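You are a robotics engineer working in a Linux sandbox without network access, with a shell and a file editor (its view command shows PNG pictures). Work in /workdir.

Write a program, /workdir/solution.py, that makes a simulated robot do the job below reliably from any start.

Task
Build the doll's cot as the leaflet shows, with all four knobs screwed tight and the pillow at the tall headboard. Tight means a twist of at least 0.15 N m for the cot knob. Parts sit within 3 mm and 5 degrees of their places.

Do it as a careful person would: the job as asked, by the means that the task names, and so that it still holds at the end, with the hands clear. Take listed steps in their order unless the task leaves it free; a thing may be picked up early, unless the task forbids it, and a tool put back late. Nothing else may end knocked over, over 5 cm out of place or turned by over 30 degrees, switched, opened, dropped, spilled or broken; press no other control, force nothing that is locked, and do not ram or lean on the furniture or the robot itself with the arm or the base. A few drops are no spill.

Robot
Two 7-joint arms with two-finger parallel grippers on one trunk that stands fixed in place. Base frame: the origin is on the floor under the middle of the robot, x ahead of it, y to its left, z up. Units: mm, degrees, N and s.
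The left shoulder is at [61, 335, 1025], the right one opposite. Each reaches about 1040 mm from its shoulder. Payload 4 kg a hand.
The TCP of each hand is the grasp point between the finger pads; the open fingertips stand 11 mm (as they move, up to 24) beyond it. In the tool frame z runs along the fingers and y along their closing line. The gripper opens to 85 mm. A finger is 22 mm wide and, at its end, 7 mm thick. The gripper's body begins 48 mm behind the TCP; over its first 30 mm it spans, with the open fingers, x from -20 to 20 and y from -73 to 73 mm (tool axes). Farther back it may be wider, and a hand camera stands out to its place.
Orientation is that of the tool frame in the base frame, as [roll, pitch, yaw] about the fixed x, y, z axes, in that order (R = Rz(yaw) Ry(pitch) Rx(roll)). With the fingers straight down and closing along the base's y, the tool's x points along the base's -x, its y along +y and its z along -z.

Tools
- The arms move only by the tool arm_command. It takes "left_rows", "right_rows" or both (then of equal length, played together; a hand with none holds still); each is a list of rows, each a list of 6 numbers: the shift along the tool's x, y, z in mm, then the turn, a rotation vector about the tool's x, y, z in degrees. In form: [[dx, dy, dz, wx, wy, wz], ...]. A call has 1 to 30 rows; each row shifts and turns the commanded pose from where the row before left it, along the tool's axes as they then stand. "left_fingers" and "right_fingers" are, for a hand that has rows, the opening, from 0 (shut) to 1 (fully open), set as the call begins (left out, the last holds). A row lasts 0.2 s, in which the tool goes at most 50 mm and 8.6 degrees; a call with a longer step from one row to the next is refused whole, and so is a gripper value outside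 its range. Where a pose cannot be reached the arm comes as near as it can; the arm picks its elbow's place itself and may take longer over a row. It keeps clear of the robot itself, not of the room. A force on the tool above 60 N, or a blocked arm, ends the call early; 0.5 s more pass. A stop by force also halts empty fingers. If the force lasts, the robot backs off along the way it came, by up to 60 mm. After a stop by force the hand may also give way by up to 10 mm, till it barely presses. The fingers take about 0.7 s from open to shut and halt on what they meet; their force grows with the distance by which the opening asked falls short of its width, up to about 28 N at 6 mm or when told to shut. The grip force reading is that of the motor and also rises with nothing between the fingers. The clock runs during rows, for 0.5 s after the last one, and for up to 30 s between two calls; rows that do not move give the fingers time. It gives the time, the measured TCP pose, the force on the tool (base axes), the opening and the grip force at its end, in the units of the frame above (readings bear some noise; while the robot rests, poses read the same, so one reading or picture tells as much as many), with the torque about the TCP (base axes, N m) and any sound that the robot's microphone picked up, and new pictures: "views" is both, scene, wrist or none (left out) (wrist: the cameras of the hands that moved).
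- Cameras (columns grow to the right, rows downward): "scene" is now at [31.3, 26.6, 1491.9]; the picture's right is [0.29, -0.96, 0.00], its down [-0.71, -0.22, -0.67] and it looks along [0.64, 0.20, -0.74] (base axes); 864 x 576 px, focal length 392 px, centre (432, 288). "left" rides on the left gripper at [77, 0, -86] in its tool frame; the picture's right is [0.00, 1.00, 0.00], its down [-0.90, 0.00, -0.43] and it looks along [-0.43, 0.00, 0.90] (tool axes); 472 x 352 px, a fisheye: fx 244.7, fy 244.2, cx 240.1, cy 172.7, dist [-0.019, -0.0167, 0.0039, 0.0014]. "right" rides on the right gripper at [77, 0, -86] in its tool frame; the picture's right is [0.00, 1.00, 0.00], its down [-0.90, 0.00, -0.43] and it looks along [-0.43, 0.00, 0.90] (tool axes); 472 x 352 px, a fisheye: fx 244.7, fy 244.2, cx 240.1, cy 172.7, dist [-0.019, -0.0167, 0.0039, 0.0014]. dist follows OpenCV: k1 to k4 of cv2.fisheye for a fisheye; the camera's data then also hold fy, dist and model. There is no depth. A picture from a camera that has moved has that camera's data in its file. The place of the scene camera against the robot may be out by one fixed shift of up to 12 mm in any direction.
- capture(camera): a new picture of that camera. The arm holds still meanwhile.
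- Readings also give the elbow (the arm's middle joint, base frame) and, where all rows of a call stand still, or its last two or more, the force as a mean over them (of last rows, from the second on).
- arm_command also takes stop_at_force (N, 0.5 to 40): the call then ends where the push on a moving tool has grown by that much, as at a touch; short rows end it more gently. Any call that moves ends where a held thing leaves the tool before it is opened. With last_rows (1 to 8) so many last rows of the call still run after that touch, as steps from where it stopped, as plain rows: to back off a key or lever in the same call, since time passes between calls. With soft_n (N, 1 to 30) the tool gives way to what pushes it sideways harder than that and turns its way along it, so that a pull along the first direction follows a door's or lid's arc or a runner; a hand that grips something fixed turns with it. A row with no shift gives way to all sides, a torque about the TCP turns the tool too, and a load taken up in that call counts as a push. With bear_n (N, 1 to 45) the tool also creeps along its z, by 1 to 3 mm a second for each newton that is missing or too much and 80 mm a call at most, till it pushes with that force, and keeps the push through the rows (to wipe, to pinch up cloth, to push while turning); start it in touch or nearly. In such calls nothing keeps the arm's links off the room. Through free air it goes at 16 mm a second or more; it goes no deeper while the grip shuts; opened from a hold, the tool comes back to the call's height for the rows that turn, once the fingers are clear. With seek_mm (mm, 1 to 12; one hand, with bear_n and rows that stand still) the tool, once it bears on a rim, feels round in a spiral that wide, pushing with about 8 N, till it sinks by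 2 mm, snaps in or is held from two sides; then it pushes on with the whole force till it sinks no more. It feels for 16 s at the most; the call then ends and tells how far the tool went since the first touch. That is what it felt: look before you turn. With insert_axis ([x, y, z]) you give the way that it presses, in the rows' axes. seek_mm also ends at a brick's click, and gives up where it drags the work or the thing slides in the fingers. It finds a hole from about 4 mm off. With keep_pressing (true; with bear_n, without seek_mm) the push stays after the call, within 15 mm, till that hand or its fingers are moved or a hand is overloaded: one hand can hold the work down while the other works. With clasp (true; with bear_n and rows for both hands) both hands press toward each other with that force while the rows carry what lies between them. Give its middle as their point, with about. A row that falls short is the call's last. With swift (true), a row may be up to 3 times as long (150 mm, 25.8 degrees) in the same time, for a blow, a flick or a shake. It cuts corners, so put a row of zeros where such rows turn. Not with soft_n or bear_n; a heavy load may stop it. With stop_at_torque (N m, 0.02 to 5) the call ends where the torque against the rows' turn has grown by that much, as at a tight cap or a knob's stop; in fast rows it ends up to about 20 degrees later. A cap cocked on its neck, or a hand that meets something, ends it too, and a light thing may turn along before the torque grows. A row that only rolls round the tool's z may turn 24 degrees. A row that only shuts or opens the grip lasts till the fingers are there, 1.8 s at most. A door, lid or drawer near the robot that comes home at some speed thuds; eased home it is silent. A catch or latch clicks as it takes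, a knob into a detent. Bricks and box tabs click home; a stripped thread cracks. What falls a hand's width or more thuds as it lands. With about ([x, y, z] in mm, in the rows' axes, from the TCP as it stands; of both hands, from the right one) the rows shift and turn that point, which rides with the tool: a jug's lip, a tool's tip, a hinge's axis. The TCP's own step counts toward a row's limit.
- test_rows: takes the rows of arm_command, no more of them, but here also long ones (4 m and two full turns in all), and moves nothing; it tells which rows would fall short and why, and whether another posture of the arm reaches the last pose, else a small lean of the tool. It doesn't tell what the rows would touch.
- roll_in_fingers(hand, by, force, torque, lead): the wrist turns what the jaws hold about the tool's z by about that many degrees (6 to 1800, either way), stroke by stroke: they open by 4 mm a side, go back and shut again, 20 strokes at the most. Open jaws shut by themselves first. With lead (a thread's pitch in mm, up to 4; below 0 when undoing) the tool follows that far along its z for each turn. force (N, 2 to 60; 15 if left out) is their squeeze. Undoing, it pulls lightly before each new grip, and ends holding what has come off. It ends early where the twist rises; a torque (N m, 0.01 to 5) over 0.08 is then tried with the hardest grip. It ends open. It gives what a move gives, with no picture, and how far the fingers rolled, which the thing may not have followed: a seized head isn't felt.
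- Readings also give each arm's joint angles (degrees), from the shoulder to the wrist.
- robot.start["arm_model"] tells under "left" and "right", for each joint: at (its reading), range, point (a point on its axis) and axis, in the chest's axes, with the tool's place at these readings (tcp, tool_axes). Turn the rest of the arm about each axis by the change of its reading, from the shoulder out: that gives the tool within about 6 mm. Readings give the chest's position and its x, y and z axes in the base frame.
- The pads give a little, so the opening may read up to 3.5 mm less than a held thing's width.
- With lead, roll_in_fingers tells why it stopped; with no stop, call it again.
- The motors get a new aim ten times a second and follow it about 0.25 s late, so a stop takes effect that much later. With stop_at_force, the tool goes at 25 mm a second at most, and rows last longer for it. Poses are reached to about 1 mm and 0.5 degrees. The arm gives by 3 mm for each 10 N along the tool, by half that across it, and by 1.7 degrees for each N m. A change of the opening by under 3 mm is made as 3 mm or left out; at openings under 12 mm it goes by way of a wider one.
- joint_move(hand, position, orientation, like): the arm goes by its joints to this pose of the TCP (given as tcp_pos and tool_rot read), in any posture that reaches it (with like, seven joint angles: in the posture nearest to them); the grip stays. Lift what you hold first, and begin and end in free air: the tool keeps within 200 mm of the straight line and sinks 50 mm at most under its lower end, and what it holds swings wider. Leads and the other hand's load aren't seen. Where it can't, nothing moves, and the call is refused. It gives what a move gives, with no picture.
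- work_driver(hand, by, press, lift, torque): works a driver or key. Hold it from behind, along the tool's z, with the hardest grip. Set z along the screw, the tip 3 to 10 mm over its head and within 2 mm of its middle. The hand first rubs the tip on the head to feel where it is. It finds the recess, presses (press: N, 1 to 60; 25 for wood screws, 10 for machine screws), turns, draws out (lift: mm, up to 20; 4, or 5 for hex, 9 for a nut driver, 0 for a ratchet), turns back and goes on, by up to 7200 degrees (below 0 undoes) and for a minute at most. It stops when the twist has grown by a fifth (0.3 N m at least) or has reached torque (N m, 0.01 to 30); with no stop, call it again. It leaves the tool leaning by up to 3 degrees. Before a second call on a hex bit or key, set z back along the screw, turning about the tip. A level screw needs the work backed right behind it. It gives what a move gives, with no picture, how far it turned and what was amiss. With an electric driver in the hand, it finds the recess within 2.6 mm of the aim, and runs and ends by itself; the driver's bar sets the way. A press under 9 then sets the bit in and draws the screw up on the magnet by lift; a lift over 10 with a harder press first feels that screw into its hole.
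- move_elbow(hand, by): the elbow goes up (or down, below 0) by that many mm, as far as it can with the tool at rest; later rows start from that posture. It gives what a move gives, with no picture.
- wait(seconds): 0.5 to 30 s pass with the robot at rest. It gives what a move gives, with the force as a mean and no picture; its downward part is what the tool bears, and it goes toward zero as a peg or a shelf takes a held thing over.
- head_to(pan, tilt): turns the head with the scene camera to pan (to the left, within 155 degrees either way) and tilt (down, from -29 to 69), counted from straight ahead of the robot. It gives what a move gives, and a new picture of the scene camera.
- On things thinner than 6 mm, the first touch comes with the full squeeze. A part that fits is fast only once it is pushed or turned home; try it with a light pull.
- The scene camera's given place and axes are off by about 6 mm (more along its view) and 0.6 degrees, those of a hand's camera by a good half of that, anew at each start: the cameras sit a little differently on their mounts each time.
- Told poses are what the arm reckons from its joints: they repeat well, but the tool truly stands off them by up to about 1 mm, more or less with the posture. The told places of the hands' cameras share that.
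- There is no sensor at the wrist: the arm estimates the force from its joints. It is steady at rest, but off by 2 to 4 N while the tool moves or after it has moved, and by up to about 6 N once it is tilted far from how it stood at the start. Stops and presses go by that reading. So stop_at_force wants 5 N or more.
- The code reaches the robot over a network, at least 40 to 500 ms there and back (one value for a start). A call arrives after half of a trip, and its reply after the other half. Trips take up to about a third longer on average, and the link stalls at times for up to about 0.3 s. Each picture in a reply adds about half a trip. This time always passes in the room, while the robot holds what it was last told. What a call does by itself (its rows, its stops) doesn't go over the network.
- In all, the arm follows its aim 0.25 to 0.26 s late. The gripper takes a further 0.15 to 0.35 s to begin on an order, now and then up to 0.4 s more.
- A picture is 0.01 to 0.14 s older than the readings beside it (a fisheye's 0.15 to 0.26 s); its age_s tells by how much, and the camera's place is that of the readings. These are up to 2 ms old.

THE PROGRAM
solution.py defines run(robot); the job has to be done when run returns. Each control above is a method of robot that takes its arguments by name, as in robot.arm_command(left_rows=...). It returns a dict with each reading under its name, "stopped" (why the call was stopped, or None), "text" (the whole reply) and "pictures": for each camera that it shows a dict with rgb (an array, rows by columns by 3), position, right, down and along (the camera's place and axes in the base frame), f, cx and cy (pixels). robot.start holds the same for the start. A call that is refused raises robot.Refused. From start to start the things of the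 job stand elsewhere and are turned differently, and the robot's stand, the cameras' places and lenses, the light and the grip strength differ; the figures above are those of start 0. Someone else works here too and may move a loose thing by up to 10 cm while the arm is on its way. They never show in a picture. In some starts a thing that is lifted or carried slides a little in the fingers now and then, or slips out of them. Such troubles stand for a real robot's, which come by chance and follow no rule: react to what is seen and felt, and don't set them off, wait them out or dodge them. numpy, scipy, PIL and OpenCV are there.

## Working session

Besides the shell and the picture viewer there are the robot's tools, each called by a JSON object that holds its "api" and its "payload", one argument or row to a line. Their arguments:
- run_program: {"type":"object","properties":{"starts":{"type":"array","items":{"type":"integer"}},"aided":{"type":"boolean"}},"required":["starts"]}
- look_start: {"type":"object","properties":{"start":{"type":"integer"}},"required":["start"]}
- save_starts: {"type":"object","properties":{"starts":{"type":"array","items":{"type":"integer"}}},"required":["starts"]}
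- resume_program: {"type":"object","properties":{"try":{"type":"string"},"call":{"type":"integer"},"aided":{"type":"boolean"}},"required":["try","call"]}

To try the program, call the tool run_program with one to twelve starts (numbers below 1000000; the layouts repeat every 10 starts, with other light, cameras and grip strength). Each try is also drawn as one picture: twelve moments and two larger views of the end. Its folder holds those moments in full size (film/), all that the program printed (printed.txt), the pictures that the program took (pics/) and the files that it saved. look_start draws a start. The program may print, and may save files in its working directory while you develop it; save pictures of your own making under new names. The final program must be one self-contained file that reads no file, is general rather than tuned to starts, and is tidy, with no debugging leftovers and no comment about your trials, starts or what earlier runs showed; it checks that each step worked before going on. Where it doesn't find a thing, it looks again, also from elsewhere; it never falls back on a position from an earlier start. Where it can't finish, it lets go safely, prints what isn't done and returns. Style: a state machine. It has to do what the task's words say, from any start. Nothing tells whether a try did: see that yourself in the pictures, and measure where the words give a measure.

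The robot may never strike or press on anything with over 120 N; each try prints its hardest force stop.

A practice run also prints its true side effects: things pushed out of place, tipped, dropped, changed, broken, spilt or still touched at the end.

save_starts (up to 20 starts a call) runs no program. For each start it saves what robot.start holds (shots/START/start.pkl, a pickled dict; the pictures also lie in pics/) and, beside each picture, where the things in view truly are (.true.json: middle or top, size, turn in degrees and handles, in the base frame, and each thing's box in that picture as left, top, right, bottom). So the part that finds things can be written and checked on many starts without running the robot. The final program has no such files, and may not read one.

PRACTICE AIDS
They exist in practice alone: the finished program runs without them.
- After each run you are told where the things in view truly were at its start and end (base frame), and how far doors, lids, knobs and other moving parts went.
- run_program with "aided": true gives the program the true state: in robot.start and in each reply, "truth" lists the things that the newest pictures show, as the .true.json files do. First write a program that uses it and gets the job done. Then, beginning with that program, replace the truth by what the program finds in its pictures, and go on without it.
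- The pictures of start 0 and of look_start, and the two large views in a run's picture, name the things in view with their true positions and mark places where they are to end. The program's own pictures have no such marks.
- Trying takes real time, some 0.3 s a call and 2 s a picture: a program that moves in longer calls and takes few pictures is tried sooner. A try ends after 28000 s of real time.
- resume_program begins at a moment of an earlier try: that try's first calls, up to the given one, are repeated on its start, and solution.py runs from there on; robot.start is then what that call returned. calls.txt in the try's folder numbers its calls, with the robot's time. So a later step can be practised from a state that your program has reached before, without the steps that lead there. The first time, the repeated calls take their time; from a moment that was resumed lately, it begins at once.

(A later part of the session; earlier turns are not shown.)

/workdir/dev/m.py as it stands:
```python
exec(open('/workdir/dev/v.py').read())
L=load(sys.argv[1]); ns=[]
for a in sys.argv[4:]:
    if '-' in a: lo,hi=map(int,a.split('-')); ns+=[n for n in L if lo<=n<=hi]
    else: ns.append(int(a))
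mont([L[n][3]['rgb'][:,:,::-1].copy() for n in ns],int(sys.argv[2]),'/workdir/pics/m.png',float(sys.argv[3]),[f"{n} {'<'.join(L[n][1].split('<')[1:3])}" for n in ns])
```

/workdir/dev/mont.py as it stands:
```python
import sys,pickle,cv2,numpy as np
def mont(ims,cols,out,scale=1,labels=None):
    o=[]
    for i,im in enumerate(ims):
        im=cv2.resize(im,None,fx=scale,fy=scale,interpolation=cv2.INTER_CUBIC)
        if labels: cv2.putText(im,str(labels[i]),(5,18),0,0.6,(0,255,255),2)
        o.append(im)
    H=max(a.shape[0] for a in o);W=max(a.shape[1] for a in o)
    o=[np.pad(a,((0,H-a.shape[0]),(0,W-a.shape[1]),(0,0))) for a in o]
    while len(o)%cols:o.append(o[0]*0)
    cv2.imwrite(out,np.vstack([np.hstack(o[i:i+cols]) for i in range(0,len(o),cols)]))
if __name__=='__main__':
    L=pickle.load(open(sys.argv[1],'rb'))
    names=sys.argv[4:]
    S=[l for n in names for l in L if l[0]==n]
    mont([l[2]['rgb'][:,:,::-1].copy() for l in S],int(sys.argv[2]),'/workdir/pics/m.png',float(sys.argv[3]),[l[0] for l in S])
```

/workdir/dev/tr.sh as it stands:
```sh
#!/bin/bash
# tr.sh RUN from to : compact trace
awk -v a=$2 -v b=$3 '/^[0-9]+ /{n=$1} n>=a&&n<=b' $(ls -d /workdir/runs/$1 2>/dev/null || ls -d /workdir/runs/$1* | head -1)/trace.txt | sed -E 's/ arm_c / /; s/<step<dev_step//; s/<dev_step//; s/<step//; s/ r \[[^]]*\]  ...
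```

{"api": "run_program", "payload": {
  "starts": [30,31,32,33,34,35,36,37,38,39],
  "aided": true
}}

```text
start 30: the program ran to its end; ended at 529 s after 285 calls; force stops 0; side effects: cot spindle is still touched; picture: runs/035_start30/film.png
truly, at the start (base frame, mm): cot base middle [803.0, 255.0, 764.0], turned -98.0 degrees; cot headboard middle [749.0, 549.0, 748.0], turned -168.0 degrees; cot footboard middle [829.0, -23.0, 748.0], turned -147.0 degrees; cot spindle middle [580.0, 565.0, 798.0], turned -90.0 degrees; cot spindle middle [580.0, 525.0, 798.0], turned -90.0 degrees; cot spindle middle [580.0, 485.0, 798.0], turned -90.0 degrees; cot spindle middle [580.0, 445.0, 798.0], turned -90.0 degrees; cot spindle middle [620.0, 565.0, 798.0], turned -90.0 degrees; cot spindle middle [620.0, 525.0, 798.0], turned -90.0 degrees; cot spindle middle [620.0, 485.0, 798.0], turned -90.0 degrees; cot spindle middle [620.0, 445.0, 798.0], turned -90.0 degrees; cot rail middle [555.0, 241.0, 747.0], turned -78.0 degrees; cot rail middle [632.0, 232.0, 747.0], turned 95.0 degrees; cot pillow middle [641.0, -93.0, 751.0], turned -64.0 degrees; cot knob middle [538.0, 73.0, 754.0], turned 165.0 degrees; cot knob middle [556.0, -6.0, 754.0], turned -109.0 degrees
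truly, at the end (base frame, mm): cot base middle [620.0, 266.0, 764.0], turned -89.0 degrees; cot headboard middle [622.0, 144.0, 828.0], turned -89.0 degrees; cot footboard middle [618.0, 388.0, 820.0], turned 91.0 degrees; cot spindle middle [580.0, 565.0, 798.0], turned -90.0 degrees; cot spindle middle [554.0, 228.0, 823.0], turned -89.0 degrees; cot spindle middle [685.0, 339.0, 814.0], turned -89.0 degrees; cot spindle middle [686.0, 243.0, 814.0], turned -90.0 degrees; cot spindle middle [620.0, 565.0, 798.0], turned -90.0 degrees; cot spindle middle [555.0, 193.0, 814.0], turned -90.0 degrees; cot spindle middle [686.0, 291.0, 814.0], turned -89.0 degrees; cot spindle middle [686.0, 195.0, 814.0], turned -90.0 degrees; cot rail middle [529.0, 676.0, 747.0], turned 90.0 degrees; cot rail middle [582.0, 741.0, 747.0], turned -90.0 degrees; cot pillow middle [641.0, -93.0, 751.0], turned -64.0 degrees; cot knob middle [538.0, 73.0, 754.0], turned 165.0 degrees; cot knob middle [556.0, -6.0, 754.0], turned -109.0 degrees
Traceback (most recent call last):
  File "solution.py", line 1494, in run
    dev_run(job)
    ~~~~~~~^^^^^
  File "solution.py", line 1512, in dev_run
    job.run()
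    ~~~~~~~^^
  File "solution.py", line 961, in run
    self.step()
    ~~~~~~~~~^^
  File "solution.py", line 1471, in dev_step
    return _step(self)
  File "solution.py", line 956, in step
    self.state = getattr(self, self.state)() or "choose"
                 ~~~~~~~~~~~~~~~~~~~~~~~~~^^
  File "solution.py", line 1275, in set_spindle
    self.plug(arm, shift(*hole), shift(*hole) @ shift(-14, 0, PIN), PIN + 3, 3, (0, 1))
    ~~~~~~~~~^^^^^^^^^^^^^^^^^^^^^^^^^^^^^^^^^^^^^^^^^^^^^^^^^^^^^^^^^^^^^^^^^^^^^^^^^^
  File "solution.py", line 1182, in plug
    elif not self.check_cot(arm, view):
             ~~~~~~~~~~~~~~^^^^^^^^^^^
  File "solution.py", line 810, in check_cot
    T, support = fit([view], self.built(), self.cot, around=self.scene(but=self.cot))
                 ~~~^^^^^^^^^^^^^^^^^^^^^^^^^^^^^^^^^^^^^^^^^^^^^^^^^^^^^^^^^^^^^^^^^
  File "solution.py", line 1475, in fit
    T, s = _fit(views, part, pose, *a, **k)
           ~~~~^^^^^^^^^^^^^^^^^^^^^^^^^^^^
  File "solution.py", line 464, in fit
    seen, spots = view.holes(place(pose, part.holes), reach)
                  ~~~~~~~~~~^^^^^^^^^^^^^^^^^^^^^^^^^^^^^^^^
  File "solution.py", line 377, in holes
    gaps = norm(self.project(points)[:, None] - self.spots)
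                                                ^^^^^^^^^^
  File "solution.py", line 372, in spots
    found.append((x - 1 + m["m10"] / m["m00"], y - 1 + m["m01"] / m["m00"]))
                          ~~~~~~~~~^~~~~~~~~~
ZeroDivisionError: float division by zero
END ['spindles (3)', 'rails (2)', 'knobs (4)', 'pillow (1)']

start 31: the program ran to its end; ended at 2253 s after 992 calls; force stops 0; side effects: none; picture: runs/035_start31/film.png
truly, at the start (base frame, mm): cot base middle [735.0, 249.0, 764.0], turned -91.0 degrees; cot headboard middle [775.0, 521.0, 748.0], turned -176.0 degrees; cot footboard middle [764.0, -11.0, 748.0], turned 153.0 degrees; cot spindle middle [580.0, 565.0, 798.0], turned -90.0 degrees; cot spindle middle [580.0, 525.0, 798.0], turned -90.0 degrees; cot spindle middle [580.0, 485.0, 798.0], turned -90.0 degrees; cot spindle middle [580.0, 445.0, 798.0], turned -90.0 degrees; cot spindle middle [620.0, 565.0, 798.0], turned -90.0 degrees; cot spindle middle [620.0, 525.0, 798.0], turned -90.0 degrees; cot spindle middle [620.0, 485.0, 798.0], turned -90.0 degrees; cot spindle middle [620.0, 445.0, 798.0], turned -90.0 degrees; cot rail middle [575.0, 248.0, 747.0], turned -91.0 degrees; cot rail middle [616.0, 248.0, 747.0], turned -93.0 degrees; cot pillow middle [601.0, -153.0, 751.0], turned 114.0 degrees; cot knob middle [598.0, -7.0, 754.0], turned -113.0 degrees; cot knob middle [535.0, 69.0, 754.0], turned -106.0 degrees
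truly, at the end (base frame, mm): cot base middle [624.0, 265.0, 764.0], turned -93.0 degrees; cot headboard middle [618.0, 144.0, 828.0], turned -93.0 degrees; cot footboard middle [629.0, 387.0, 820.0], turned 87.0 degrees; cot spindle middle [561.0, 340.0, 814.0], turned -123.0 degrees; cot spindle middle [557.0, 244.0, 814.0], turned -93.0 degrees; cot spindle middle [693.0, 334.0, 814.0], turned -94.0 degrees; cot spindle middle [688.0, 238.0, 814.0], turned -93.0 degrees; cot spindle middle [559.0, 292.0, 814.0], turned -94.0 degrees; cot spindle middle [555.0, 197.0, 814.0], turned -93.0 degrees; cot spindle middle [691.0, 286.0, 814.0], turned -93.0 degrees; cot spindle middle [686.0, 190.0, 814.0], turned -93.0 degrees; cot rail middle [689.0, 262.0, 864.0], turned 87.0 degrees; cot rail middle [558.0, 268.0, 864.0], turned 87.0 degrees; cot pillow middle [619.0, 183.0, 799.0], turned 87.0 degrees; cot knob middle [695.0, 384.0, 886.0], turned -147.0 degrees; cot knob middle [563.0, 390.0, 886.0], turned -57.0 degrees
END []

start 32: the program ran to its end; ended at 2396 s after 983 calls; force stops 0; side effects: none; picture: runs/035_start32/film.png
truly, at the start (base frame, mm): cot base middle [734.0, 256.0, 764.0], turned -94.0 degrees; cot headboard middle [771.0, 552.0, 748.0], turned -174.0 degrees; cot footboard middle [893.0, -17.0, 748.0], turned -147.0 degrees; cot spindle middle [580.0, 565.0, 798.0], turned -90.0 degrees; cot spindle middle [580.0, 525.0, 798.0], turned -90.0 degrees; cot spindle middle [580.0, 485.0, 798.0], turned -90.0 degrees; cot spindle middle [580.0, 445.0, 798.0], turned -90.0 degrees; cot spindle middle [620.0, 565.0, 798.0], turned -90.0 degrees; cot spindle middle [620.0, 525.0, 798.0], turned -90.0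 degrees; cot spindle middle [620.0, 485.0, 798.0], turned -90.0 degrees; cot spindle middle [620.0, 445.0, 798.0], turned -90.0 degrees; cot rail middle [564.0, 210.0, 747.0], turned -98.0 degrees; cot rail middle [620.0, 250.0, 747.0], turned -90.0 degrees; cot pillow middle [650.0, -159.0, 751.0], turned 13.0 degrees; cot knob middle [635.0, -49.0, 754.0], turned -161.0 degrees; cot knob middle [580.0, 0.0, 754.0], turned -7.0 degrees
truly, at the end (base frame, mm): cot base middle [622.0, 266.0, 764.0], turned -89.0 degrees; cot headboard middle [625.0, 145.0, 828.0], turned -89.0 degrees; cot footboard middle [619.0, 388.0, 820.0], turned 91.0 degrees; cot spindle middle [555.0, 337.0, 814.0], turned -88.0 degrees; cot spindle middle [557.0, 241.0, 814.0], turned -89.0 degrees; cot spindle middle [686.0, 340.0, 814.0], turned -89.0 degrees; cot spindle middle [688.0, 244.0, 814.0], turned -73.0 degrees; cot spindle middle [556.0, 289.0, 814.0], turned -89.0 degrees; cot spindle middle [557.0, 193.0, 814.0], turned -89.0 degrees; cot spindle middle [688.0, 292.0, 814.0], turned -89.0 degrees; cot spindle middle [690.0, 196.0, 814.0], turned -65.0 degrees; cot rail middle [557.0, 265.0, 864.0], turned 91.0 degrees; cot rail middle [688.0, 268.0, 864.0], turned 92.0 degrees; cot pillow middle [623.0, 184.0, 799.0], turned -88.0 degrees; cot knob middle [559.0, 143.0, 886.0], turned -166.0 degrees; cot knob middle [553.0, 387.0, 886.0], turned -11.0 degrees
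END []

start 33: the program ran to its end; ended at 613 s after 311 calls; force stops 0; side effects: cot spindle is still touched; picture: runs/035_start33/film.png
truly, at the start (base frame, mm): cot base middle [780.0, 239.0, 764.0], turned 2.0 degrees; cot headboard middle [816.0, 544.0, 748.0], turned -172.0 degrees; cot footboard middle [803.0, 3.0, 748.0], turned -152.0 degrees; cot spindle middle [580.0, 565.0, 798.0], turned -90.0 degrees; cot spindle middle [580.0, 525.0, 798.0], turned -90.0 degrees; cot spindle middle [580.0, 485.0, 798.0], turned -90.0 degrees; cot spindle middle [580.0, 445.0, 798.0], turned -90.0 degrees; cot spindle middle [620.0, 565.0, 798.0], turned -90.0 degrees; cot spindle middle [620.0, 525.0, 798.0], turned -90.0 degrees; cot spindle middle [620.0, 485.0, 798.0], turned -90.0 degrees; cot spindle middle [620.0, 445.0, 798.0], turned -90.0 degrees; cot rail middle [545.0, 230.0, 747.0], turned -82.0 degrees; cot rail middle [609.0, 260.0, 747.0], turned -87.0 degrees; cot pillow middle [588.0, -109.0, 751.0], turned -98.0 degrees; cot knob middle [686.0, 117.0, 754.0], turned 94.0 degrees; cot knob middle [569.0, 38.0, 754.0], turned 47.0 degrees
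truly, at the end (base frame, mm): cot base middle [618.0, 264.0, 764.0], turned -88.0 degrees; cot headboard middle [622.0, 142.0, 828.0], turned -89.0 degrees; cot footboard middle [614.0, 386.0, 820.0], turned 91.0 degrees; cot spindle middle [580.0, 565.0, 798.0], turned -90.0 degrees; cot spindle middle [553.0, 225.0, 823.0], turned -88.0 degrees; cot spindle middle [681.0, 338.0, 814.0], turned -88.0 degrees; cot spindle middle [684.0, 242.0, 814.0], turned -89.0 degrees; cot spindle middle [620.0, 565.0, 798.0], turned -90.0 degrees; cot spindle middle [554.0, 190.0, 814.0], turned -88.0 degrees; cot spindle middle [683.0, 290.0, 814.0], turned -88.0 degrees; cot spindle middle [686.0, 194.0, 814.0], turned -89.0 degrees; cot rail middle [583.0, 743.0, 747.0], turned 90.0 degrees; cot pillow middle [588.0, -109.0, 751.0], turned -98.0 degrees; cot knob middle [554.0, -6.0, 754.0], turned 64.0 degrees; cot knob middle [569.0, 38.0, 754.0], turned 47.0 degrees; cot knob middle [668.0, 73.0, 754.0], turned 103.0 degrees
Traceback (most recent call last):
  File "solution.py", line 1494, in run
    dev_run(job)
    ~~~~~~~^^^^^
  File "solution.py", line 1512, in dev_run
    job.run()
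    ~~~~~~~^^
  File "solution.py", line 961, in run
    self.step()
    ~~~~~~~~~^^
  File "solution.py", line 1471, in dev_step
    return _step(self)
  File "solution.py", line 956, in step
    self.state = getattr(self, self.state)() or "choose"
                 ~~~~~~~~~~~~~~~~~~~~~~~~~^^
  File "solution.py", line 1275, in set_spindle
    self.plug(arm, shift(*hole), shift(*hole) @ shift(-14, 0, PIN), PIN + 3, 3, (0, 1))
    ~~~~~~~~~^^^^^^^^^^^^^^^^^^^^^^^^^^^^^^^^^^^^^^^^^^^^^^^^^^^^^^^^^^^^^^^^^^^^^^^^^^
  File "solution.py", line 1182, in plug
    elif not self.check_cot(arm, view):
             ~~~~~~~~~~~~~~^^^^^^^^^^^
  File "solution.py", line 810, in check_cot
    T, support = fit([view], self.built(), self.cot, around=self.scene(but=self.cot))
                 ~~~^^^^^^^^^^^^^^^^^^^^^^^^^^^^^^^^^^^^^^^^^^^^^^^^^^^^^^^^^^^^^^^^^
  File "solution.py", line 1475, in fit
    T, s = _fit(views, part, pose, *a, **k)
           ~~~~^^^^^^^^^^^^^^^^^^^^^^^^^^^^
  File "solution.py", line 464, in fit
    seen, spots = view.holes(place(pose, part.holes), reach)
                  ~~~~~~~~~~^^^^^^^^^^^^^^^^^^^^^^^^^^^^^^^^
  File "solution.py", line 377, in holes
    gaps = norm(self.project(points)[:, None] - self.spots)
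                                                ^^^^^^^^^^
  File "solution.py", line 372, in spots
    found.append((x - 1 + m["m10"] / m["m00"], y - 1 + m["m01"] / m["m00"]))
                          ~~~~~~~~~^~~~~~~~~~
ZeroDivisionError: float division by zero
END ['spindles (3)', 'rails (2)', 'knobs (4)', 'pillow (1)']

start 34: the program ran to its end; ended at 2129 s after 960 calls; force stops 0; side effects: none; picture: runs/035_start34/film.png
truly, at the start (base frame, mm): cot base middle [762.0, 248.0, 764.0], turned 72.0 degrees; cot headboard middle [780.0, 531.0, 748.0], turned 176.0 degrees; cot footboard middle [830.0, -10.0, 748.0], turned -178.0 degrees; cot spindle middle [580.0, 565.0, 798.0], turned -90.0 degrees; cot spindle middle [580.0, 525.0, 798.0], turned -90.0 degrees; cot spindle middle [580.0, 485.0, 798.0], turned -90.0 degrees; cot spindle middle [580.0, 445.0, 798.0], turned -90.0 degrees; cot spindle middle [620.0, 565.0, 798.0], turned -90.0 degrees; cot spindle middle [620.0, 525.0, 798.0], turned -90.0 degrees; cot spindle middle [620.0, 485.0, 798.0], turned -90.0 degrees; cot spindle middle [620.0, 445.0, 798.0], turned -90.0 degrees; cot rail middle [554.0, 271.0, 747.0], turned -78.0 degrees; cot rail middle [620.0, 250.0, 747.0], turned -90.0 degrees; cot pillow middle [574.0, -70.0, 751.0], turned 100.0 degrees; cot knob middle [565.0, 71.0, 754.0], turned -98.0 degrees; cot knob middle [614.0, 37.0, 754.0], turned -172.0 degrees
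truly, at the end (base frame, mm): cot base middle [622.0, 266.0, 764.0], turned 91.0 degrees; cot headboard middle [624.0, 144.0, 828.0], turned -89.0 degrees; cot footboard middle [619.0, 388.0, 820.0], turned 91.0 degrees; cot spindle middle [555.0, 337.0, 814.0], turned -88.0 degrees; cot spindle middle [557.0, 240.0, 814.0], turned -89.0 degrees; cot spindle middle [687.0, 339.0, 814.0], turned -89.0 degrees; cot spindle middle [688.0, 243.0, 814.0], turned -89.0 degrees; cot spindle middle [556.0, 288.0, 814.0], turned -89.0 degrees; cot spindle middle [558.0, 192.0, 814.0], turned -89.0 degrees; cot spindle middle [688.0, 291.0, 814.0], turned -89.0 degrees; cot spindle middle [689.0, 195.0, 814.0], turned -89.0 degrees; cot rail middle [556.0, 264.0, 864.0], turned 91.0 degrees; cot rail middle [688.0, 267.0, 864.0], turned 91.0 degrees; cot pillow middle [623.0, 183.0, 799.0], turned 92.0 degrees; cot knob middle [553.0, 386.0, 886.0], turned -75.0 degrees; cot knob middle [558.0, 142.0, 886.0], turned 164.0 degrees
END []

start 35: the program ran to its end; ended at 988 s after 499 calls; force stops 0; side effects: none; picture: runs/035_start35/film.png
truly, at the start (base frame, mm): cot base middle [776.0, 226.0, 764.0], turned -87.0 degrees; cot headboard middle [776.0, 521.0, 748.0], turned 159.0 degrees; cot footboard middle [737.0, -38.0, 748.0], turned -161.0 degrees; cot spindle middle [580.0, 565.0, 798.0], turned -90.0 degrees; cot spindle middle [580.0, 525.0, 798.0], turned -90.0 degrees; cot spindle middle [580.0, 485.0, 798.0], turned -90.0 degrees; cot spindle middle [580.0, 445.0, 798.0], turned -90.0 degrees; cot spindle middle [620.0, 565.0, 798.0], turned -90.0 degrees; cot spindle middle [620.0, 525.0, 798.0], turned -90.0 degrees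; cot spindle middle [620.0, 485.0, 798.0], turned -90.0 degrees; cot spindle middle [620.0, 445.0, 798.0], turned -90.0 degrees; cot rail middle [531.0, 296.0, 747.0], turned -91.0 degrees; cot rail middle [651.0, 307.0, 747.0], turned -92.0 degrees; cot pillow middle [585.0, -81.0, 751.0], turned 114.0 degrees; cot knob middle [566.0, 80.0, 754.0], turned -162.0 degrees; cot knob middle [543.0, 4.0, 754.0], turned 177.0 degrees
truly, at the end (base frame, mm): cot base middle [623.0, 264.0, 764.0], turned -88.0 degrees; cot headboard middle [627.0, 142.0, 828.0], turned -88.0 degrees; cot footboard middle [620.0, 386.0, 820.0], turned 92.0 degrees; cot spindle middle [555.0, 334.0, 814.0], turned -88.0 degrees; cot spindle middle [558.0, 238.0, 814.0], turned -89.0 degrees; cot spindle middle [687.0, 338.0, 814.0], turned -88.0 degrees; cot spindle middle [690.0, 242.0, 814.0], turned -88.0 degrees; cot spindle middle [557.0, 286.0, 814.0], turned -88.0 degrees; cot spindle middle [560.0, 190.0, 814.0], turned -88.0 degrees; cot spindle middle [689.0, 290.0, 814.0], turned -88.0 degrees; cot spindle middle [692.0, 194.0, 814.0], turned -88.0 degrees; cot rail middle [689.0, 266.0, 865.0], turned 92.0 degrees; cot rail middle [557.0, 261.0, 865.0], turned 92.0 degrees; cot pillow middle [585.0, -81.0, 751.0], turned 114.0 degrees; cot knob middle [566.0, 80.0, 754.0], turned -162.0 degrees; cot knob middle [543.0, 4.0, 754.0], turned 177.0 degrees
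[425 855.4] TROUBLE fetch_knob the fingers met something over the knob
[440 884.1] TROUBLE fetch_knob the fingers met something over the knob
[456 913.4] TROUBLE fetch_knob the fingers met something over the knob
[474 945.1] TROUBLE fetch_knob the fingers met something over the knob
[492 976.9] TROUBLE fetch_knob the fingers met something over the knob
END ['knobs (4)', 'pillow (1)']

start 36: the program ran to its end; ended at 2313 s after 1070 calls; force stops 0; side effects: none; picture: runs/035_start36/film.png
truly, at the start (base frame, mm): cot base middle [779.0, 288.0, 764.0], turned 2.0 degrees; cot headboard middle [736.0, 548.0, 748.0], turned 168.0 degrees; cot footboard middle [809.0, -13.0, 748.0], turned -162.0 degrees; cot spindle middle [580.0, 565.0, 798.0], turned -90.0 degrees; cot spindle middle [580.0, 525.0, 798.0], turned -90.0 degrees; cot spindle middle [580.0, 485.0, 798.0], turned -90.0 degrees; cot spindle middle [580.0, 445.0, 798.0], turned -90.0 degrees; cot spindle middle [620.0, 565.0, 798.0], turned -90.0 degrees; cot spindle middle [620.0, 525.0, 798.0], turned -90.0 degrees; cot spindle middle [620.0, 485.0, 798.0], turned -90.0 degrees; cot spindle middle [620.0, 445.0, 798.0], turned -90.0 degrees; cot rail middle [533.0, 266.0, 747.0], turned -91.0 degrees; cot rail middle [599.0, 286.0, 747.0], turned -82.0 degrees; cot pillow middle [644.0, -87.0, 751.0], turned -179.0 degrees; cot knob middle [616.0, 0.0, 754.0], turned -24.0 degrees; cot knob middle [542.0, 33.0, 754.0], turned -62.0 degrees
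truly, at the end (base frame, mm): cot base middle [623.0, 265.0, 764.0], turned -88.0 degrees; cot headboard middle [627.0, 143.0, 828.0], turned -88.0 degrees; cot footboard middle [619.0, 386.0, 820.0], turned 92.0 degrees; cot spindle middle [555.0, 334.0, 814.0], turned -86.0 degrees; cot spindle middle [558.0, 239.0, 814.0], turned -87.0 degrees; cot spindle middle [687.0, 339.0, 814.0], turned -88.0 degrees; cot spindle middle [690.0, 243.0, 814.0], turned -88.0 degrees; cot spindle middle [557.0, 286.0, 814.0], turned -87.0 degrees; cot spindle middle [559.0, 191.0, 814.0], turned -88.0 degrees; cot spindle middle [689.0, 291.0, 814.0], turned -88.0 degrees; cot spindle middle [691.0, 195.0, 814.0], turned -87.0 degrees; cot rail middle [689.0, 266.0, 864.0], turned 92.0 degrees; cot rail middle [557.0, 262.0, 864.0], turned 92.0 degrees; cot pillow middle [625.0, 181.0, 799.0], turned -87.0 degrees; cot knob middle [693.0, 145.0, 886.0], turned -35.0 degrees; cot knob middle [553.0, 384.0, 886.0], turned -77.0 degrees
[185 340.6] TROUBLE set_board the footboard does not go into its place
END []

start 37: the program ran to its end; ended at 2201 s after 991 calls; force stops 0; side effects: none; picture: runs/035_start37/film.png
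truly, at the start (base frame, mm): cot base middle [807.0, 230.0, 764.0], turned 98.0 degrees; cot headboard middle [752.0, 539.0, 748.0], turned -165.0 degrees; cot footboard middle [823.0, -25.0, 748.0], turned -154.0 degrees; cot spindle middle [580.0, 565.0, 798.0], turned -90.0 degrees; cot spindle middle [580.0, 525.0, 798.0], turned -90.0 degrees; cot spindle middle [580.0, 485.0, 798.0], turned -90.0 degrees; cot spindle middle [580.0, 445.0, 798.0], turned -90.0 degrees; cot spindle middle [620.0, 565.0, 798.0], turned -90.0 degrees; cot spindle middle [620.0, 525.0, 798.0], turned -90.0 degrees; cot spindle middle [620.0, 485.0, 798.0], turned -90.0 degrees; cot spindle middle [620.0, 445.0, 798.0], turned -90.0 degrees; cot rail middle [535.0, 215.0, 747.0], turned -89.0 degrees; cot rail middle [577.0, 261.0, 747.0], turned -93.0 degrees; cot pillow middle [652.0, -94.0, 751.0], turned 44.0 degrees; cot knob middle [643.0, 18.0, 754.0], turned -72.0 degrees; cot knob middle [572.0, -35.0, 754.0], turned -175.0 degrees
truly, at the end (base frame, mm): cot base middle [623.0, 264.0, 764.0], turned 92.0 degrees; cot headboard middle [627.0, 142.0, 828.0], turned -88.0 degrees; cot footboard middle [619.0, 386.0, 820.0], turned 92.0 degrees; cot spindle middle [555.0, 334.0, 814.0], turned -89.0 degrees; cot spindle middle [558.0, 238.0, 814.0], turned -88.0 degrees; cot spindle middle [687.0, 338.0, 814.0], turned -88.0 degrees; cot spindle middle [690.0, 242.0, 814.0], turned -88.0 degrees; cot spindle middle [557.0, 286.0, 814.0], turned -89.0 degrees; cot spindle middle [560.0, 190.0, 814.0], turned -88.0 degrees; cot spindle middle [688.0, 290.0, 814.0], turned -77.0 degrees; cot spindle middle [691.0, 194.0, 814.0], turned -88.0 degrees; cot rail middle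 [689.0, 266.0, 864.0], turned 92.0 degrees; cot rail middle [557.0, 262.0, 864.0], turned 92.0 degrees; cot pillow middle [625.0, 182.0, 799.0], turned 93.0 degrees; cot knob middle [561.0, 140.0, 886.0], turned -80.0 degrees; cot knob middle [685.0, 388.0, 886.0], turned 179.0 degrees
END []

start 38: the program ran to its end; ended at 257 s after 118 calls; force stops 0; side effects: cot foot is still touched; picture: runs/035_start38/film.png
truly, at the start (base frame, mm): cot base middle [789.0, 234.0, 764.0], turned 0.0 degrees; cot headboard middle [765.0, 527.0, 748.0], turned -150.0 degrees; cot footboard middle [818.0, 42.0, 748.0], turned -159.0 degrees; cot spindle middle [580.0, 565.0, 798.0], turned -90.0 degrees; cot spindle middle [580.0, 525.0, 798.0], turned -90.0 degrees; cot spindle middle [580.0, 485.0, 798.0], turned -90.0 degrees; cot spindle middle [580.0, 445.0, 798.0], turned -90.0 degrees; cot spindle middle [620.0, 565.0, 798.0], turned -90.0 degrees; cot spindle middle [620.0, 525.0, 798.0], turned -90.0 degrees; cot spindle middle [620.0, 485.0, 798.0], turned -90.0 degrees; cot spindle middle [620.0, 445.0, 798.0], turned -90.0 degrees; cot rail middle [563.0, 265.0, 747.0], turned 95.0 degrees; cot rail middle [609.0, 224.0, 747.0], turned -91.0 degrees; cot pillow middle [600.0, -58.0, 751.0], turned -93.0 degrees; cot knob middle [589.0, 0.0, 754.0], turned -66.0 degrees; cot knob middle [650.0, 121.0, 754.0], turned 167.0 degrees
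truly, at the end (base frame, mm): cot base middle [789.0, 234.0, 764.0], turned 0.0 degrees; cot headboard middle [765.0, 527.0, 748.0], turned -150.0 degrees; cot footboard middle [668.0, 240.0, 851.0], turned -180.0 degrees; cot spindle middle [580.0, 565.0, 798.0], turned -90.0 degrees; cot spindle middle [580.0, 525.0, 798.0], turned -90.0 degrees; cot spindle middle [580.0, 485.0, 798.0], turned -90.0 degrees; cot spindle middle [580.0, 445.0, 798.0], turned -90.0 degrees; cot spindle middle [620.0, 565.0, 798.0], turned -90.0 degrees; cot spindle middle [620.0, 525.0, 798.0], turned -90.0 degrees; cot spindle middle [620.0, 485.0, 798.0], turned -90.0 degrees; cot spindle middle [620.0, 445.0, 798.0], turned -90.0 degrees; cot rail middle [585.0, 739.0, 747.0], turned -90.0 degrees; cot rail middle [538.0, 740.0, 747.0], turned 90.0 degrees; cot pillow middle [600.0, -58.0, 751.0], turned -93.0 degrees; cot knob middle [589.0, 0.0, 754.0], turned -66.0 degrees; cot knob middle [540.0, 14.0, 754.0], turned 166.0 degrees
Traceback (most recent call last):
  File "solution.py", line 1494, in run
    dev_run(job)
    ~~~~~~~^^^^^
  File "solution.py", line 1512, in dev_run
    job.run()
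    ~~~~~~~^^
  File "solution.py", line 961, in run
    self.step()
    ~~~~~~~~~^^
  File "solution.py", line 1471, in dev_step
    return _step(self)
  File "solution.py", line 956, in step
    self.state = getattr(self, self.state)() or "choose"
                 ~~~~~~~~~~~~~~~~~~~~~~~~~^^
  File "solution.py", line 1203, in set_board
    self.plug(arm, board.seat, shift(0, -8, DOWEL) @ board.seat, DOWEL + 3, 5, (0, 2, 4) if watcher else (0,), watcher)
    ~~~~~~~~~^^^^^^^^^^^^^^^^^^^^^^^^^^^^^^^^^^^^^^^^^^^^^^^^^^^^^^^^^^^^^^^^^^^^^^^^^^^^^^^^^^^^^^^^^^^^^^^^^^^^^^^^^^
  File "solution.py", line 1171, in plug
    self.hover(arm, shift(z=20) @ rest @ inv(arm.held))
    ~~~~~~~~~~^^^^^^^^^^^^^^^^^^^^^^^^^^^^^^^^^^^^^^^^^
  File "solution.py", line 822, in hover
    if self.check_cot(arm, view):
       ~~~~~~~~~~~~~~^^^^^^^^^^^
  File "solution.py", line 810, in check_cot
    T, support = fit([view], self.built(), self.cot, around=self.scene(but=self.cot))
                 ~~~^^^^^^^^^^^^^^^^^^^^^^^^^^^^^^^^^^^^^^^^^^^^^^^^^^^^^^^^^^^^^^^^^
  File "solution.py", line 1475, in fit
    T, s = _fit(views, part, pose, *a, **k)
           ~~~~^^^^^^^^^^^^^^^^^^^^^^^^^^^^
  File "solution.py", line 464, in fit
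    seen, spots = view.holes(place(pose, part.holes), reach)
                  ~~~~~~~~~~^^^^^^^^^^^^^^^^^^^^^^^^^^^^^^^^
  File "solution.py", line 377, in holes
    gaps = norm(self.project(points)[:, None] - self.spots)
                                                ^^^^^^^^^^
  File "solution.py", line 372, in spots
    found.append((x - 1 + m["m10"] / m["m00"], y - 1 + m["m01"] / m["m00"]))
                          ~~~~~~~~~^~~~~~~~~~
ZeroDivisionError: float division by zero
END ['boards (2)', 'spindles (8)', 'rails (2)', 'knobs (4)', 'pillow (1)']

start 39: the program ran to its end; ended at 2293 s after 1027 calls; force stops 0; side effects: none; picture: runs/035_start39/film.png
truly, at the start (base frame, mm): cot base middle [739.0, 268.0, 764.0], turned -89.0 degrees; cot headboard middle [811.0, 508.0, 748.0], turned -171.0 degrees; cot footboard middle [826.0, -28.0, 748.0], turned -177.0 degrees; cot spindle middle [580.0, 565.0, 798.0], turned -90.0 degrees; cot spindle middle [580.0, 525.0, 798.0], turned -90.0 degrees; cot spindle middle [580.0, 485.0, 798.0], turned -90.0 degrees; cot spindle middle [580.0, 445.0, 798.0], turned -90.0 degrees; cot spindle middle [620.0, 565.0, 798.0], turned -90.0 degrees; cot spindle middle [620.0, 525.0, 798.0], turned -90.0 degrees; cot spindle middle [620.0, 485.0, 798.0], turned -90.0 degrees; cot spindle middle [620.0, 445.0, 798.0], turned -90.0 degrees; cot rail middle [550.0, 258.0, 747.0], turned -81.0 degrees; cot rail middle [632.0, 143.0, 747.0], turned -90.0 degrees; cot pillow middle [564.0, -94.0, 751.0], turned 42.0 degrees; cot knob middle [550.0, 63.0, 754.0], turned -166.0 degrees; cot knob middle [689.0, -53.0, 754.0], turned -93.0 degrees
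truly, at the end (base frame, mm): cot base middle [620.0, 265.0, 764.0], turned -89.0 degrees; cot headboard middle [622.0, 143.0, 828.0], turned -89.0 degrees; cot footboard middle [617.0, 387.0, 820.0], turned 91.0 degrees; cot spindle middle [553.0, 335.0, 814.0], turned -88.0 degrees; cot spindle middle [555.0, 239.0, 814.0], turned -88.0 degrees; cot spindle middle [685.0, 338.0, 814.0], turned -89.0 degrees; cot spindle middle [687.0, 242.0, 814.0], turned -89.0 degrees; cot spindle middle [554.0, 287.0, 814.0], turned -89.0 degrees; cot spindle middle [556.0, 192.0, 814.0], turned -118.0 degrees; cot spindle middle [686.0, 290.0, 814.0], turned -88.0 degrees; cot spindle middle [688.0, 194.0, 814.0], turned -88.0 degrees; cot rail middle [686.0, 266.0, 864.0], turned 91.0 degrees; cot rail middle [554.0, 263.0, 864.0], turned -89.0 degrees; cot pillow middle [621.0, 182.0, 799.0], turned 91.0 degrees; cot knob middle [551.0, 385.0, 886.0], turned -137.0 degrees; cot knob middle [683.0, 388.0, 886.0], turned -109.0 degrees
END []
```

```bash
cd /workdir; dev/tr.sh 035_start35 412 440 260 | grep -v "truth"; dev/tr.sh 035_start35 412 425 400 | grep truth | tail -1
```

```text
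412 823.0 l move<settle<plug<set_rail  p [557.3, 261.4, 908.3] F [0.0, 2.6, -1.3] op 15.9 28.1 j [20, 34, 18, 88, -11, 60, -91]  
413 824.3 l move<settle<plug<set_rail  p [557.6, 261.5, 909.6] F [-0.3, 2.0, -1.2] op 15.9 28.9 j [19, 34, 18, 88, -11, 60, -90]  
414 827.5 l slide<feel<plug<set_rail {'stop_at_force': 8} p [557.3, 261.2, 898.2] F [1.1, 2.2, 0.6] op 15.9 28.8 j [19, 34, 18, 89, -12, 59, -89] stopped in row 12 (left hand): the force on the tool changed by as much as was asked; the commanded pose now lies 
  ## high [ 0.2  0.  15.4] [1.1, 2.2, 0.6]
415 834.4 l shake<plug<set_rail  p [557.1, 261.2, 895.6] F [-0.7, 0.6, -0.7] op 15.9 29.0 j [19, 34, 18, 89, -12, 58, -90]  
416 837.9 l slide<feel<plug<set_rail {'stop_at_force': 9} p [557.3, 261.5, 883.4] F [-1.2, 2.0, 1.5] op 15.9 28.7 j [18, 35, 17, 90, -12, 56, -89] stopped in row 13 (left hand): the force on the tool changed by as much as was asked; the commanded pose now lies
  ## high [0.2 0.3 0.6] [-1.2, 2.0, 1.5]
417 839.4 l grip<let_go<set_rail {'fingers': 0.3764705882352941} p [557.4, 261.5, 883.3] F [-0.7, 2.1, 0.5] op 31.9 0.1 j [19, 36, 18, 90, -12, 57, -89]  
418 840.6 l move<set_rail  p [557.0, 261.6, 933.0] F [1.2, 0.5, 0.4] op 31.9 0.1 j [19, 32, 18, 86, -11, 64, -90]  
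  ## == fetch_knob
419 841.9 l move<travel<take<fetch<fetch_knob  p [557.3, 261.3, 936.5] F [0.8, 0.8, 0.9] op 31.9 0.0 j [19, 32, 19, 85, -10, 65, -90]  
420 848.0 l move<travel<take<fetch<fetch_knob {'fingers': 0.49411764705882355} p [568.4, 82.0, 824.6] F [-0.6, 2.6, 1.1] op 42.0 0.1 j [14, 49, -23, 77, 21, 57, 49]  
421 849.0 l view<take<fetch<fetch_knob {'views': 'wrist'} p [567.9, 82.2, 824.2] F [-0.5, 2.7, 0.7] op 42.0 0.1 j [14, 49, -23, 77, 21, 57, 49]  
     fit knob s=1.00 at [565.94  80.18 756.48] yaw -0.00 d [-1.86 -1.72  0.    0.    0.   -0.  ]
422 850.3 l move<take<fetch<fetch_knob  p [566.6, 79.6, 796.7] F [-0.8, 1.0, -0.2] op 42.0 0.0 j [14, 52, -22, 79, 22, 54, 48]  
423 851.6 l move<settle<take<fetch<fetch_knob  p [566.0, 80.0, 797.4] F [-0.1, 0.6, -0.2] op 42.0 0.0 j [14, 52, -23, 78, 21, 54, 48]  
424 853.5 l slide<feel<take<fetch<fetch_knob {'stop_at_force': 9} p [565.8, 80.2, 788.5] F [0.5, 0.8, 2.6] op 42.0 0.1 j [14, 52, -22, 79, 22, 54, 48] stopped in row 5 (left hand): the force on the tool changed by as much as was asked; the commanded pose now l
425 855.4 l move<take<fetch<fetch_knob  p [564.8, 79.9, 823.2] F [-0.4, 1.0, -0.4] op 42.0 0.0 j [14, 49, -23, 78, 21, 57, 49]  
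  ## TROUBLE fetch_knob the fingers met something over the knob
  ## == recover
426 857.0 l recover  p [564.8, 79.9, 823.3] F [-0.5, 0.9, -0.3] op 42.0 0.0 j [14, 49, -23, 78, 21, 57, 49]  
427 858.7 l grip<recover {'fingers': 0.6588235294117647} p [564.8, 79.9, 823.3] F [-0.4, 1.0, -0.3] op 56.0 0.0 j [14, 49, -23, 78, 21, 57, 49]  
428 860.0 l move<recover  p [565.2, 79.9, 873.3] F [0.7, 1.7, 0.5] op 56.0 0.0 j [13, 46, -24, 75, 19, 64, 50]  
429 861.6 r recover  p [440.4, -328.9, 1080.4] F [0.4, -2.0, 0.1] op 0.0 23.4 j [0, 10, 1, 90, 0, 81, 0]  
430 863.1 r grip<recover {'fingers': 0.16470588235294117} p [440.4, -328.9, 1080.4] F [0.5, -2.0, 0.1] op 13.9 0.1 j [0, 10, 1, 90, 0, 81, 0]  
431 864.7 l move<home<recover  p [565.2, 80.1, 991.1] F [0.6, 1.8, 1.9] op 56.0 0.1 j [14, 40, -26, 63, 16, 81, 53]  
432 868.2 l joint swing<home<recover  p [440.9, 469.8, 1080.8] F [0.2, 1.3, -0.1] op 56.0 0.1 j [-20, 13, 0, 85, 0, 82, 21]  
433 871.1 l move<travel<look<find_cot<recover  p [619.4, 264.9, 1067.2] F [-0.7, 1.0, 0.0] op 56.0 0.0 j [5, 36, -4, 51, 2, 92, -8]  
434 872.1 l view<look<find_cot<recover {'views': 'wrist'} p [619.3, 264.9, 1067.3] F [-0.7, 0.9, 0.1] op 56.0 0.0 j [5, 36, -4, 52, 2, 92, -8]  
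     fit cot s=0.49 at [625.04 248.94 772.48] yaw 91.62 d [10.94 -0.93  0.    0.    0.    1.62]
     fit cot s=0.49 at [625.04 248.97 772.48] yaw 91.63 d [10.97 -9.93  0.    0.    0.    1.63]
     fit cot s=0.05 at [586.31 238.91 772.48] yaw 96.47 d [ 0.91 19.8   0.    0.    0.    6.47]
     fit cot s=0.91 at [624.35 264.5  772.48] yaw 91.83 d [14.49 -0.24  0.    0.    0.    1.83]
     fit cot s=0.48 at [625.02 249.   772.48] yaw 91.66 d [-1.   -9.92  0.    0.    0.    1.66]
     fit cot s=0.05 at [597.85 247.72 772.48] yaw 91.24 d [-2.28  8.26  0.    0.    0.    1.24]
     fit cot s=0.91 at [624.35 264.5  772.48] yaw 91.83 d [ 2.49 -0.24  0.    0.    0.    1.83]
     fit cot s=0.91 at [624.35 264.5  772.48] yaw 91.83 d [ 2.49 -9.25  0.    0.    0.    1.83]
     fit cot s=0.20 at [611.87 265.12 772.48] yaw 85.90 d [ 3.12 -5.76  0.    0.    0.   -4.1 ]
     fit cot s=0.91 at [624.35 264.5  772.48] yaw 91.83 d [-9.51 -0.24  0.    0.    0.    1.83]
     fit cot s=0.91 at [624.35 264.5  772.48] yaw 91.83 d [-9.51 -9.24  0.    0.    0.    1.83]
     fit cot s=0.10 at [601.82 266.18 772.48] yaw 85.60 d [-7.83  4.29  0.    0.    0.   -4.4 ]
     fit cot s=0.53 at [624.05 281.69 772.48] yaw 91.90 d [-4.32  0.06  0.    0.    0.    1.9 ]
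     fit cot s=0.53 at [624.05 281.68 772.48] yaw 91.90 d [-4.32 -8.94  0.    0.    0.    1.9 ]
     fit cot s=0.05 at [600.33 279.56 772.48] yaw 89.35 d [-6.44  5.78  0.    0.    0.   -0.65]
     fit cot s=0.91 at [624.35 264.5  772.48] yaw 91.83 d [ 0.45 -1.26  0.    0.    0.    0.01]
  ## == fetch_knob
435 874.5 l move<travel<take<fetch<fetch_knob  p [619.3, 264.9, 1067.3] F [-0.7, 0.9, -0.1] op 56.0 0.0 j [5, 36, -4, 52, 2, 92, -8]  
436 878.5 l move<travel<take<fetch<fetch_knob {'fingers': 0.49411764705882355} p [565.4, 80.6, 823.0] F [-0.1, 2.4, 0.2] op 42.0 0.0 j [15, 49, -22, 78, 20, 57, 50]  
437 879.6 l view<take<fetch<fetch_knob {'views': 'wrist'} p [565.6, 80.8, 823.5] F [-0.3, 2.4, 0.2] op 42.0 0.2 j [15, 49, -22, 78, 20, 57, 50]  
     fit knob s=1.00 at [565.9   79.85 756.48] yaw -0.00 d [-0.04 -0.33  0.    0.    0.   -0.  ]
438 881.0 l move<take<fetch<fetch_knob  p [566.2, 79.4, 797.0] F [0.4, -0.4, 0.5] op 42.0 0.1 j [15, 51, -21, 78, 20, 54, 49]  
439 883.0 l slide<feel<take<fetch<fetch_knob {'stop_at_force': 9} p [566.4, 80.2, 788.4] F [-1.1, 1.2, 1.9] op 42.0 0.1 j [15, 52, -21, 79, 21, 53, 49] stopped in row 6 (left hand): the force on the tool changed by as much as was asked; the commanded pose now 
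440 884.1 l move<take<fetch<fetch_knob  p [566.1, 80.2, 823.8] F [0.6, 0.6, 0.4] op 42.0 0.2 j [15, 49, -22, 78, 19, 57, 50]  
  ## TROUBLE fetch_knob the fingers met something over the knob
  ## == recover
     truth base(623,264,764)@-88.0/0 head(627,142,828)@-88.0/0 foot(620,386,820)@92.0/0 spin(555,333,814)@-88.0/0 spin(558,238,814)@-89.0/0 spin(687,338,814)@-88.0/0 spin(690,242,814)@-88.0/0 spin(557,286,814)@-88.0/0 spin(560,190,814)@-88.0/0 spin(689,290,814)@-88.0/0 spin(692,194,814)@-88.0/0 rail(689,266,864)@92.0/0 rail(557,261,864)@91.0/0 pill(585,-81,751)@114.0/0 knob(566,80,754)@-162.0/0 kn
```

```bash
cd /workdir; for s in 30 31 32 33 34 35 36 37 39; do echo "== $s"; awk '/## ==/{st=$3} /## high/{printf "%s", (st!=last? "\n  " st ":" : ""); last=st; sub(/.*## high /,""); sub(/ \[[^]]*\]$/,""); gsub(/[][]/,""); n=split($0,a," "); printf " %s", a[3]} /## press/{printf " P%s",$3; sub(/.*press [0-9]+ /,""); sub(/ \[[^]]*\]$/,""); gsub(/[][]/,""); split($0,a," "); printf "=%s",a[3]}' runs/035_start$s/trace.txt | tr -d '\n'; echo; done
```

```text
== 30
  set_board: -0.2 P22=-1.06 P22=0.42 -0.2 P22=-0.56  set_spindle: -0. -0.2 0. -0.1 0.1
== 31
  set_board: -0.4 P22=-1.44 P22=-0.17 0.4 P22=-1.24  set_spindle: 0. -0.1 -0.4 0.2 0.1 0.1 -0. 0.2  set_rail: 25.1 17.4 2.5 2.5 2.4 19.7 11.6 8.8 8.9 8.9 8.5 0.5 15.5 0.4  set_knob: 0.3 0.1 0.2 0.4
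== 32
  set_board: -0. P22=-0.5 P22=-0.28 0.3 P22=-1.36  set_spindle: 0.1 -0. 0.1 -0.1 -0.2 -0.1 0.3 -0.4  set_rail: 19.1 7.7 -0. 0.1  set_knob: 0.2 0.3 0.4 0.4
== 33
  set_board: 0.3 P22=-0.37 P22=0.03 0.3 P22=-1.45  set_spindle: 0.1 -0.3 0.1 0.3 0.2
== 34
  set_board: 0.3 P22=-0.98 P22=0.03 0.1 P22=-1.25  set_spindle: 0. 0.1 -0.2 -0.2 0.1 -0. -0. -0.  set_rail: 15.7 0.7 22.9 15.4 0.4  set_knob: -0. 0.5 0.3 0.
== 35
  set_board: 0.1 P22=-0.64 P22=-0.08 11.3 0. P22=-1.06  set_spindle: -0.1 -0.1 -0.2 0.1 0.3 0.2 -0.1 -0.1  set_rail: 15.6 0.5 15.4 0.6
== 36
  set_board: 12.2 12.3 12.5 12.2 12.6 12.7 12.7 11.9 10.6 -0.5 P22=0.28 P22=0.08 -0.1 P22=-1.19  set_spindle: -0.1 -0.1 0.1 0. 0. -0.1 0.1 0.  set_rail: 15.3 0.4 15.3 0.3  set_knob: -0. -0.1 0.2 0.5
== 37
  set_board: -0. P22=-1.3 P22=0.01 9.6 -0.1 P22=-0.57  set_spindle: -0.1 -0.1 -0.1 -0.1 0. 0. 0.1 0.2  set_rail: 15.4 0.5 15.6 0.6  set_knob: 0.2 0.3 0.3 0.3
== 39
  set_board: -0. P22=-0.52 P22=-0.2 0.1 P22=-1.28  set_spindle: -0. -0. 0.1 0.1 0.1 0.1 -0.2 -0.1  set_rail: 15.4 0.5 15.5 0.7  set_knob: 0. 0.2 0.2 0.1
```

```bash
cd /workdir; cat dev/v.py; grep -E "^(424|439|455|473|491) " runs/035_start35/trace.txt | cut -c1-220; python dev/m.py 035_start35 2 1.3 421 434
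```

```text
import pickle,glob,sys,json
import numpy as np
np.set_printoptions(precision=2,suppress=True,linewidth=170)
for f in sorted(glob.glob('/workdir/src/*.py')): exec(compile(open(f).read(),f,'exec'))
sys.path.insert(0,'/workdir/dev')
from mont import mont
def overlay(view,items,S=2):
    im=cv2.resize(np.ascontiguousarray(view.rgb[:,:,::-1]),None,fx=S,fy=S,interpolation=cv2.INTER_CUBIC)
    for part,T in items:
        p,w,o=part.outline(place(inv(T),view.eye))
        for pts,c in ((p,(0,0,255)),(part.holes,(0,255,255))):
            if len(pts):
                for u in view.project(place(T,pts)):
                    x,y=np.int32(np.round((u+.5)*S-.5))
                    if 0<=x<im.shape[1] and 0<=y<im.shape[0]: cv2.circle(im,(int(x),int(y)),1,c,-1)
    return im
def classes(view):
    m=view.masks; im=np.full(view.rgb.shape,90,np.uint8)
    for k,c in dict(table=(0,140,0),white=(255,255,255),blue=(255,150,100),pink=(180,80,255),yellow=(0,255,255),brown=(20,70,140)).items(): im[m[k]]=c
    im[~m['clear']]//=4
    return im
def rundir(run):
    return (glob.glob(f'/workdir/runs/{run}') or glob.glob(f'/workdir/runs/{run}*'))[0]
def load(run):
    f=open(rundir(run)+'/log.pkl','rb'); o={}
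    while True:
        try: e=pickle.load(f)
        except EOFError: return o
        o[e[0]]=e
class U(pickle.Unpickler):
    def persistent_load(self,k): return globals()[k]
def state(run,call=10**9):
    f=open(rundir(run)+'/states.pkl','rb'); best=None
    while True:
        try: n,d=U(f).load()
        except EOFError: return best
        if n<=call or best is None: best=d
def tool(e,side=None):
    side=side or e[2]
    return frame(e[4][side+'_tcp_pos'],Rotation.from_euler('xyz',e[4][side+'_tool_rot'],degrees=True).as_matrix())
def getview(L,n,st=None):
    e=L[n]
    return View(e[3],tool(e)@(MOUNT if st is None else st['arms'][e[2]=='right']['mount']))
424 853.5 l arm_c slide<feel<take<fetch<fetch_knob<step<dev_step {'stop_at_force': 9} p [565.8, 80.2, 788.5] r [179.8, 0.0, -89.9] F [0.5, 0.8, 2.6] M [-0.07, 0.16, 0.06] op 42.0 0.1 j [14, 52, -22, 79, 22, 54, 48] stopp
439 883.0 l arm_c slide<feel<take<fetch<fetch_knob<step<dev_step {'stop_at_force': 9} p [566.4, 80.2, 788.4] r [-179.9, 0.1, -90.3] F [-1.1, 1.2, 1.9] M [-0.18, -0.16, 0.0] op 42.0 0.1 j [15, 52, -21, 79, 21, 53, 49] sto
455 912.3 l arm_c slide<feel<take<fetch<fetch_knob<step<dev_step {'stop_at_force': 9} p [566.3, 79.9, 788.2] r [180.0, 0.4, -89.8] F [0.3, 1.0, 1.4] M [0.02, 0.17, 0.02] op 42.0 0.1 j [15, 52, -21, 79, 21, 53, 48] stoppe
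473 944.0 l arm_c slide<feel<take<fetch<fetch_knob<step<dev_step {'stop_at_force': 9} p [566.2, 79.1, 788.5] r [-179.8, 0.2, -90.2] F [0.8, -0.9, 2.1] M [0.14, 0.14, -0.17] op 42.0 0.0 j [15, 52, -22, 79, 22, 53, 48] sto
491 975.8 l arm_c slide<feel<take<fetch<fetch_knob<step<dev_step {'stop_at_force': 9} p [566.0, 80.2, 788.3] r [179.8, 0.3, -90.0] F [1.2, 0.3, 1.3] M [0.23, 0.26, 0.08] op 42.0 0.1 j [15, 52, -22, 78, 22, 54, 48] stoppe
```

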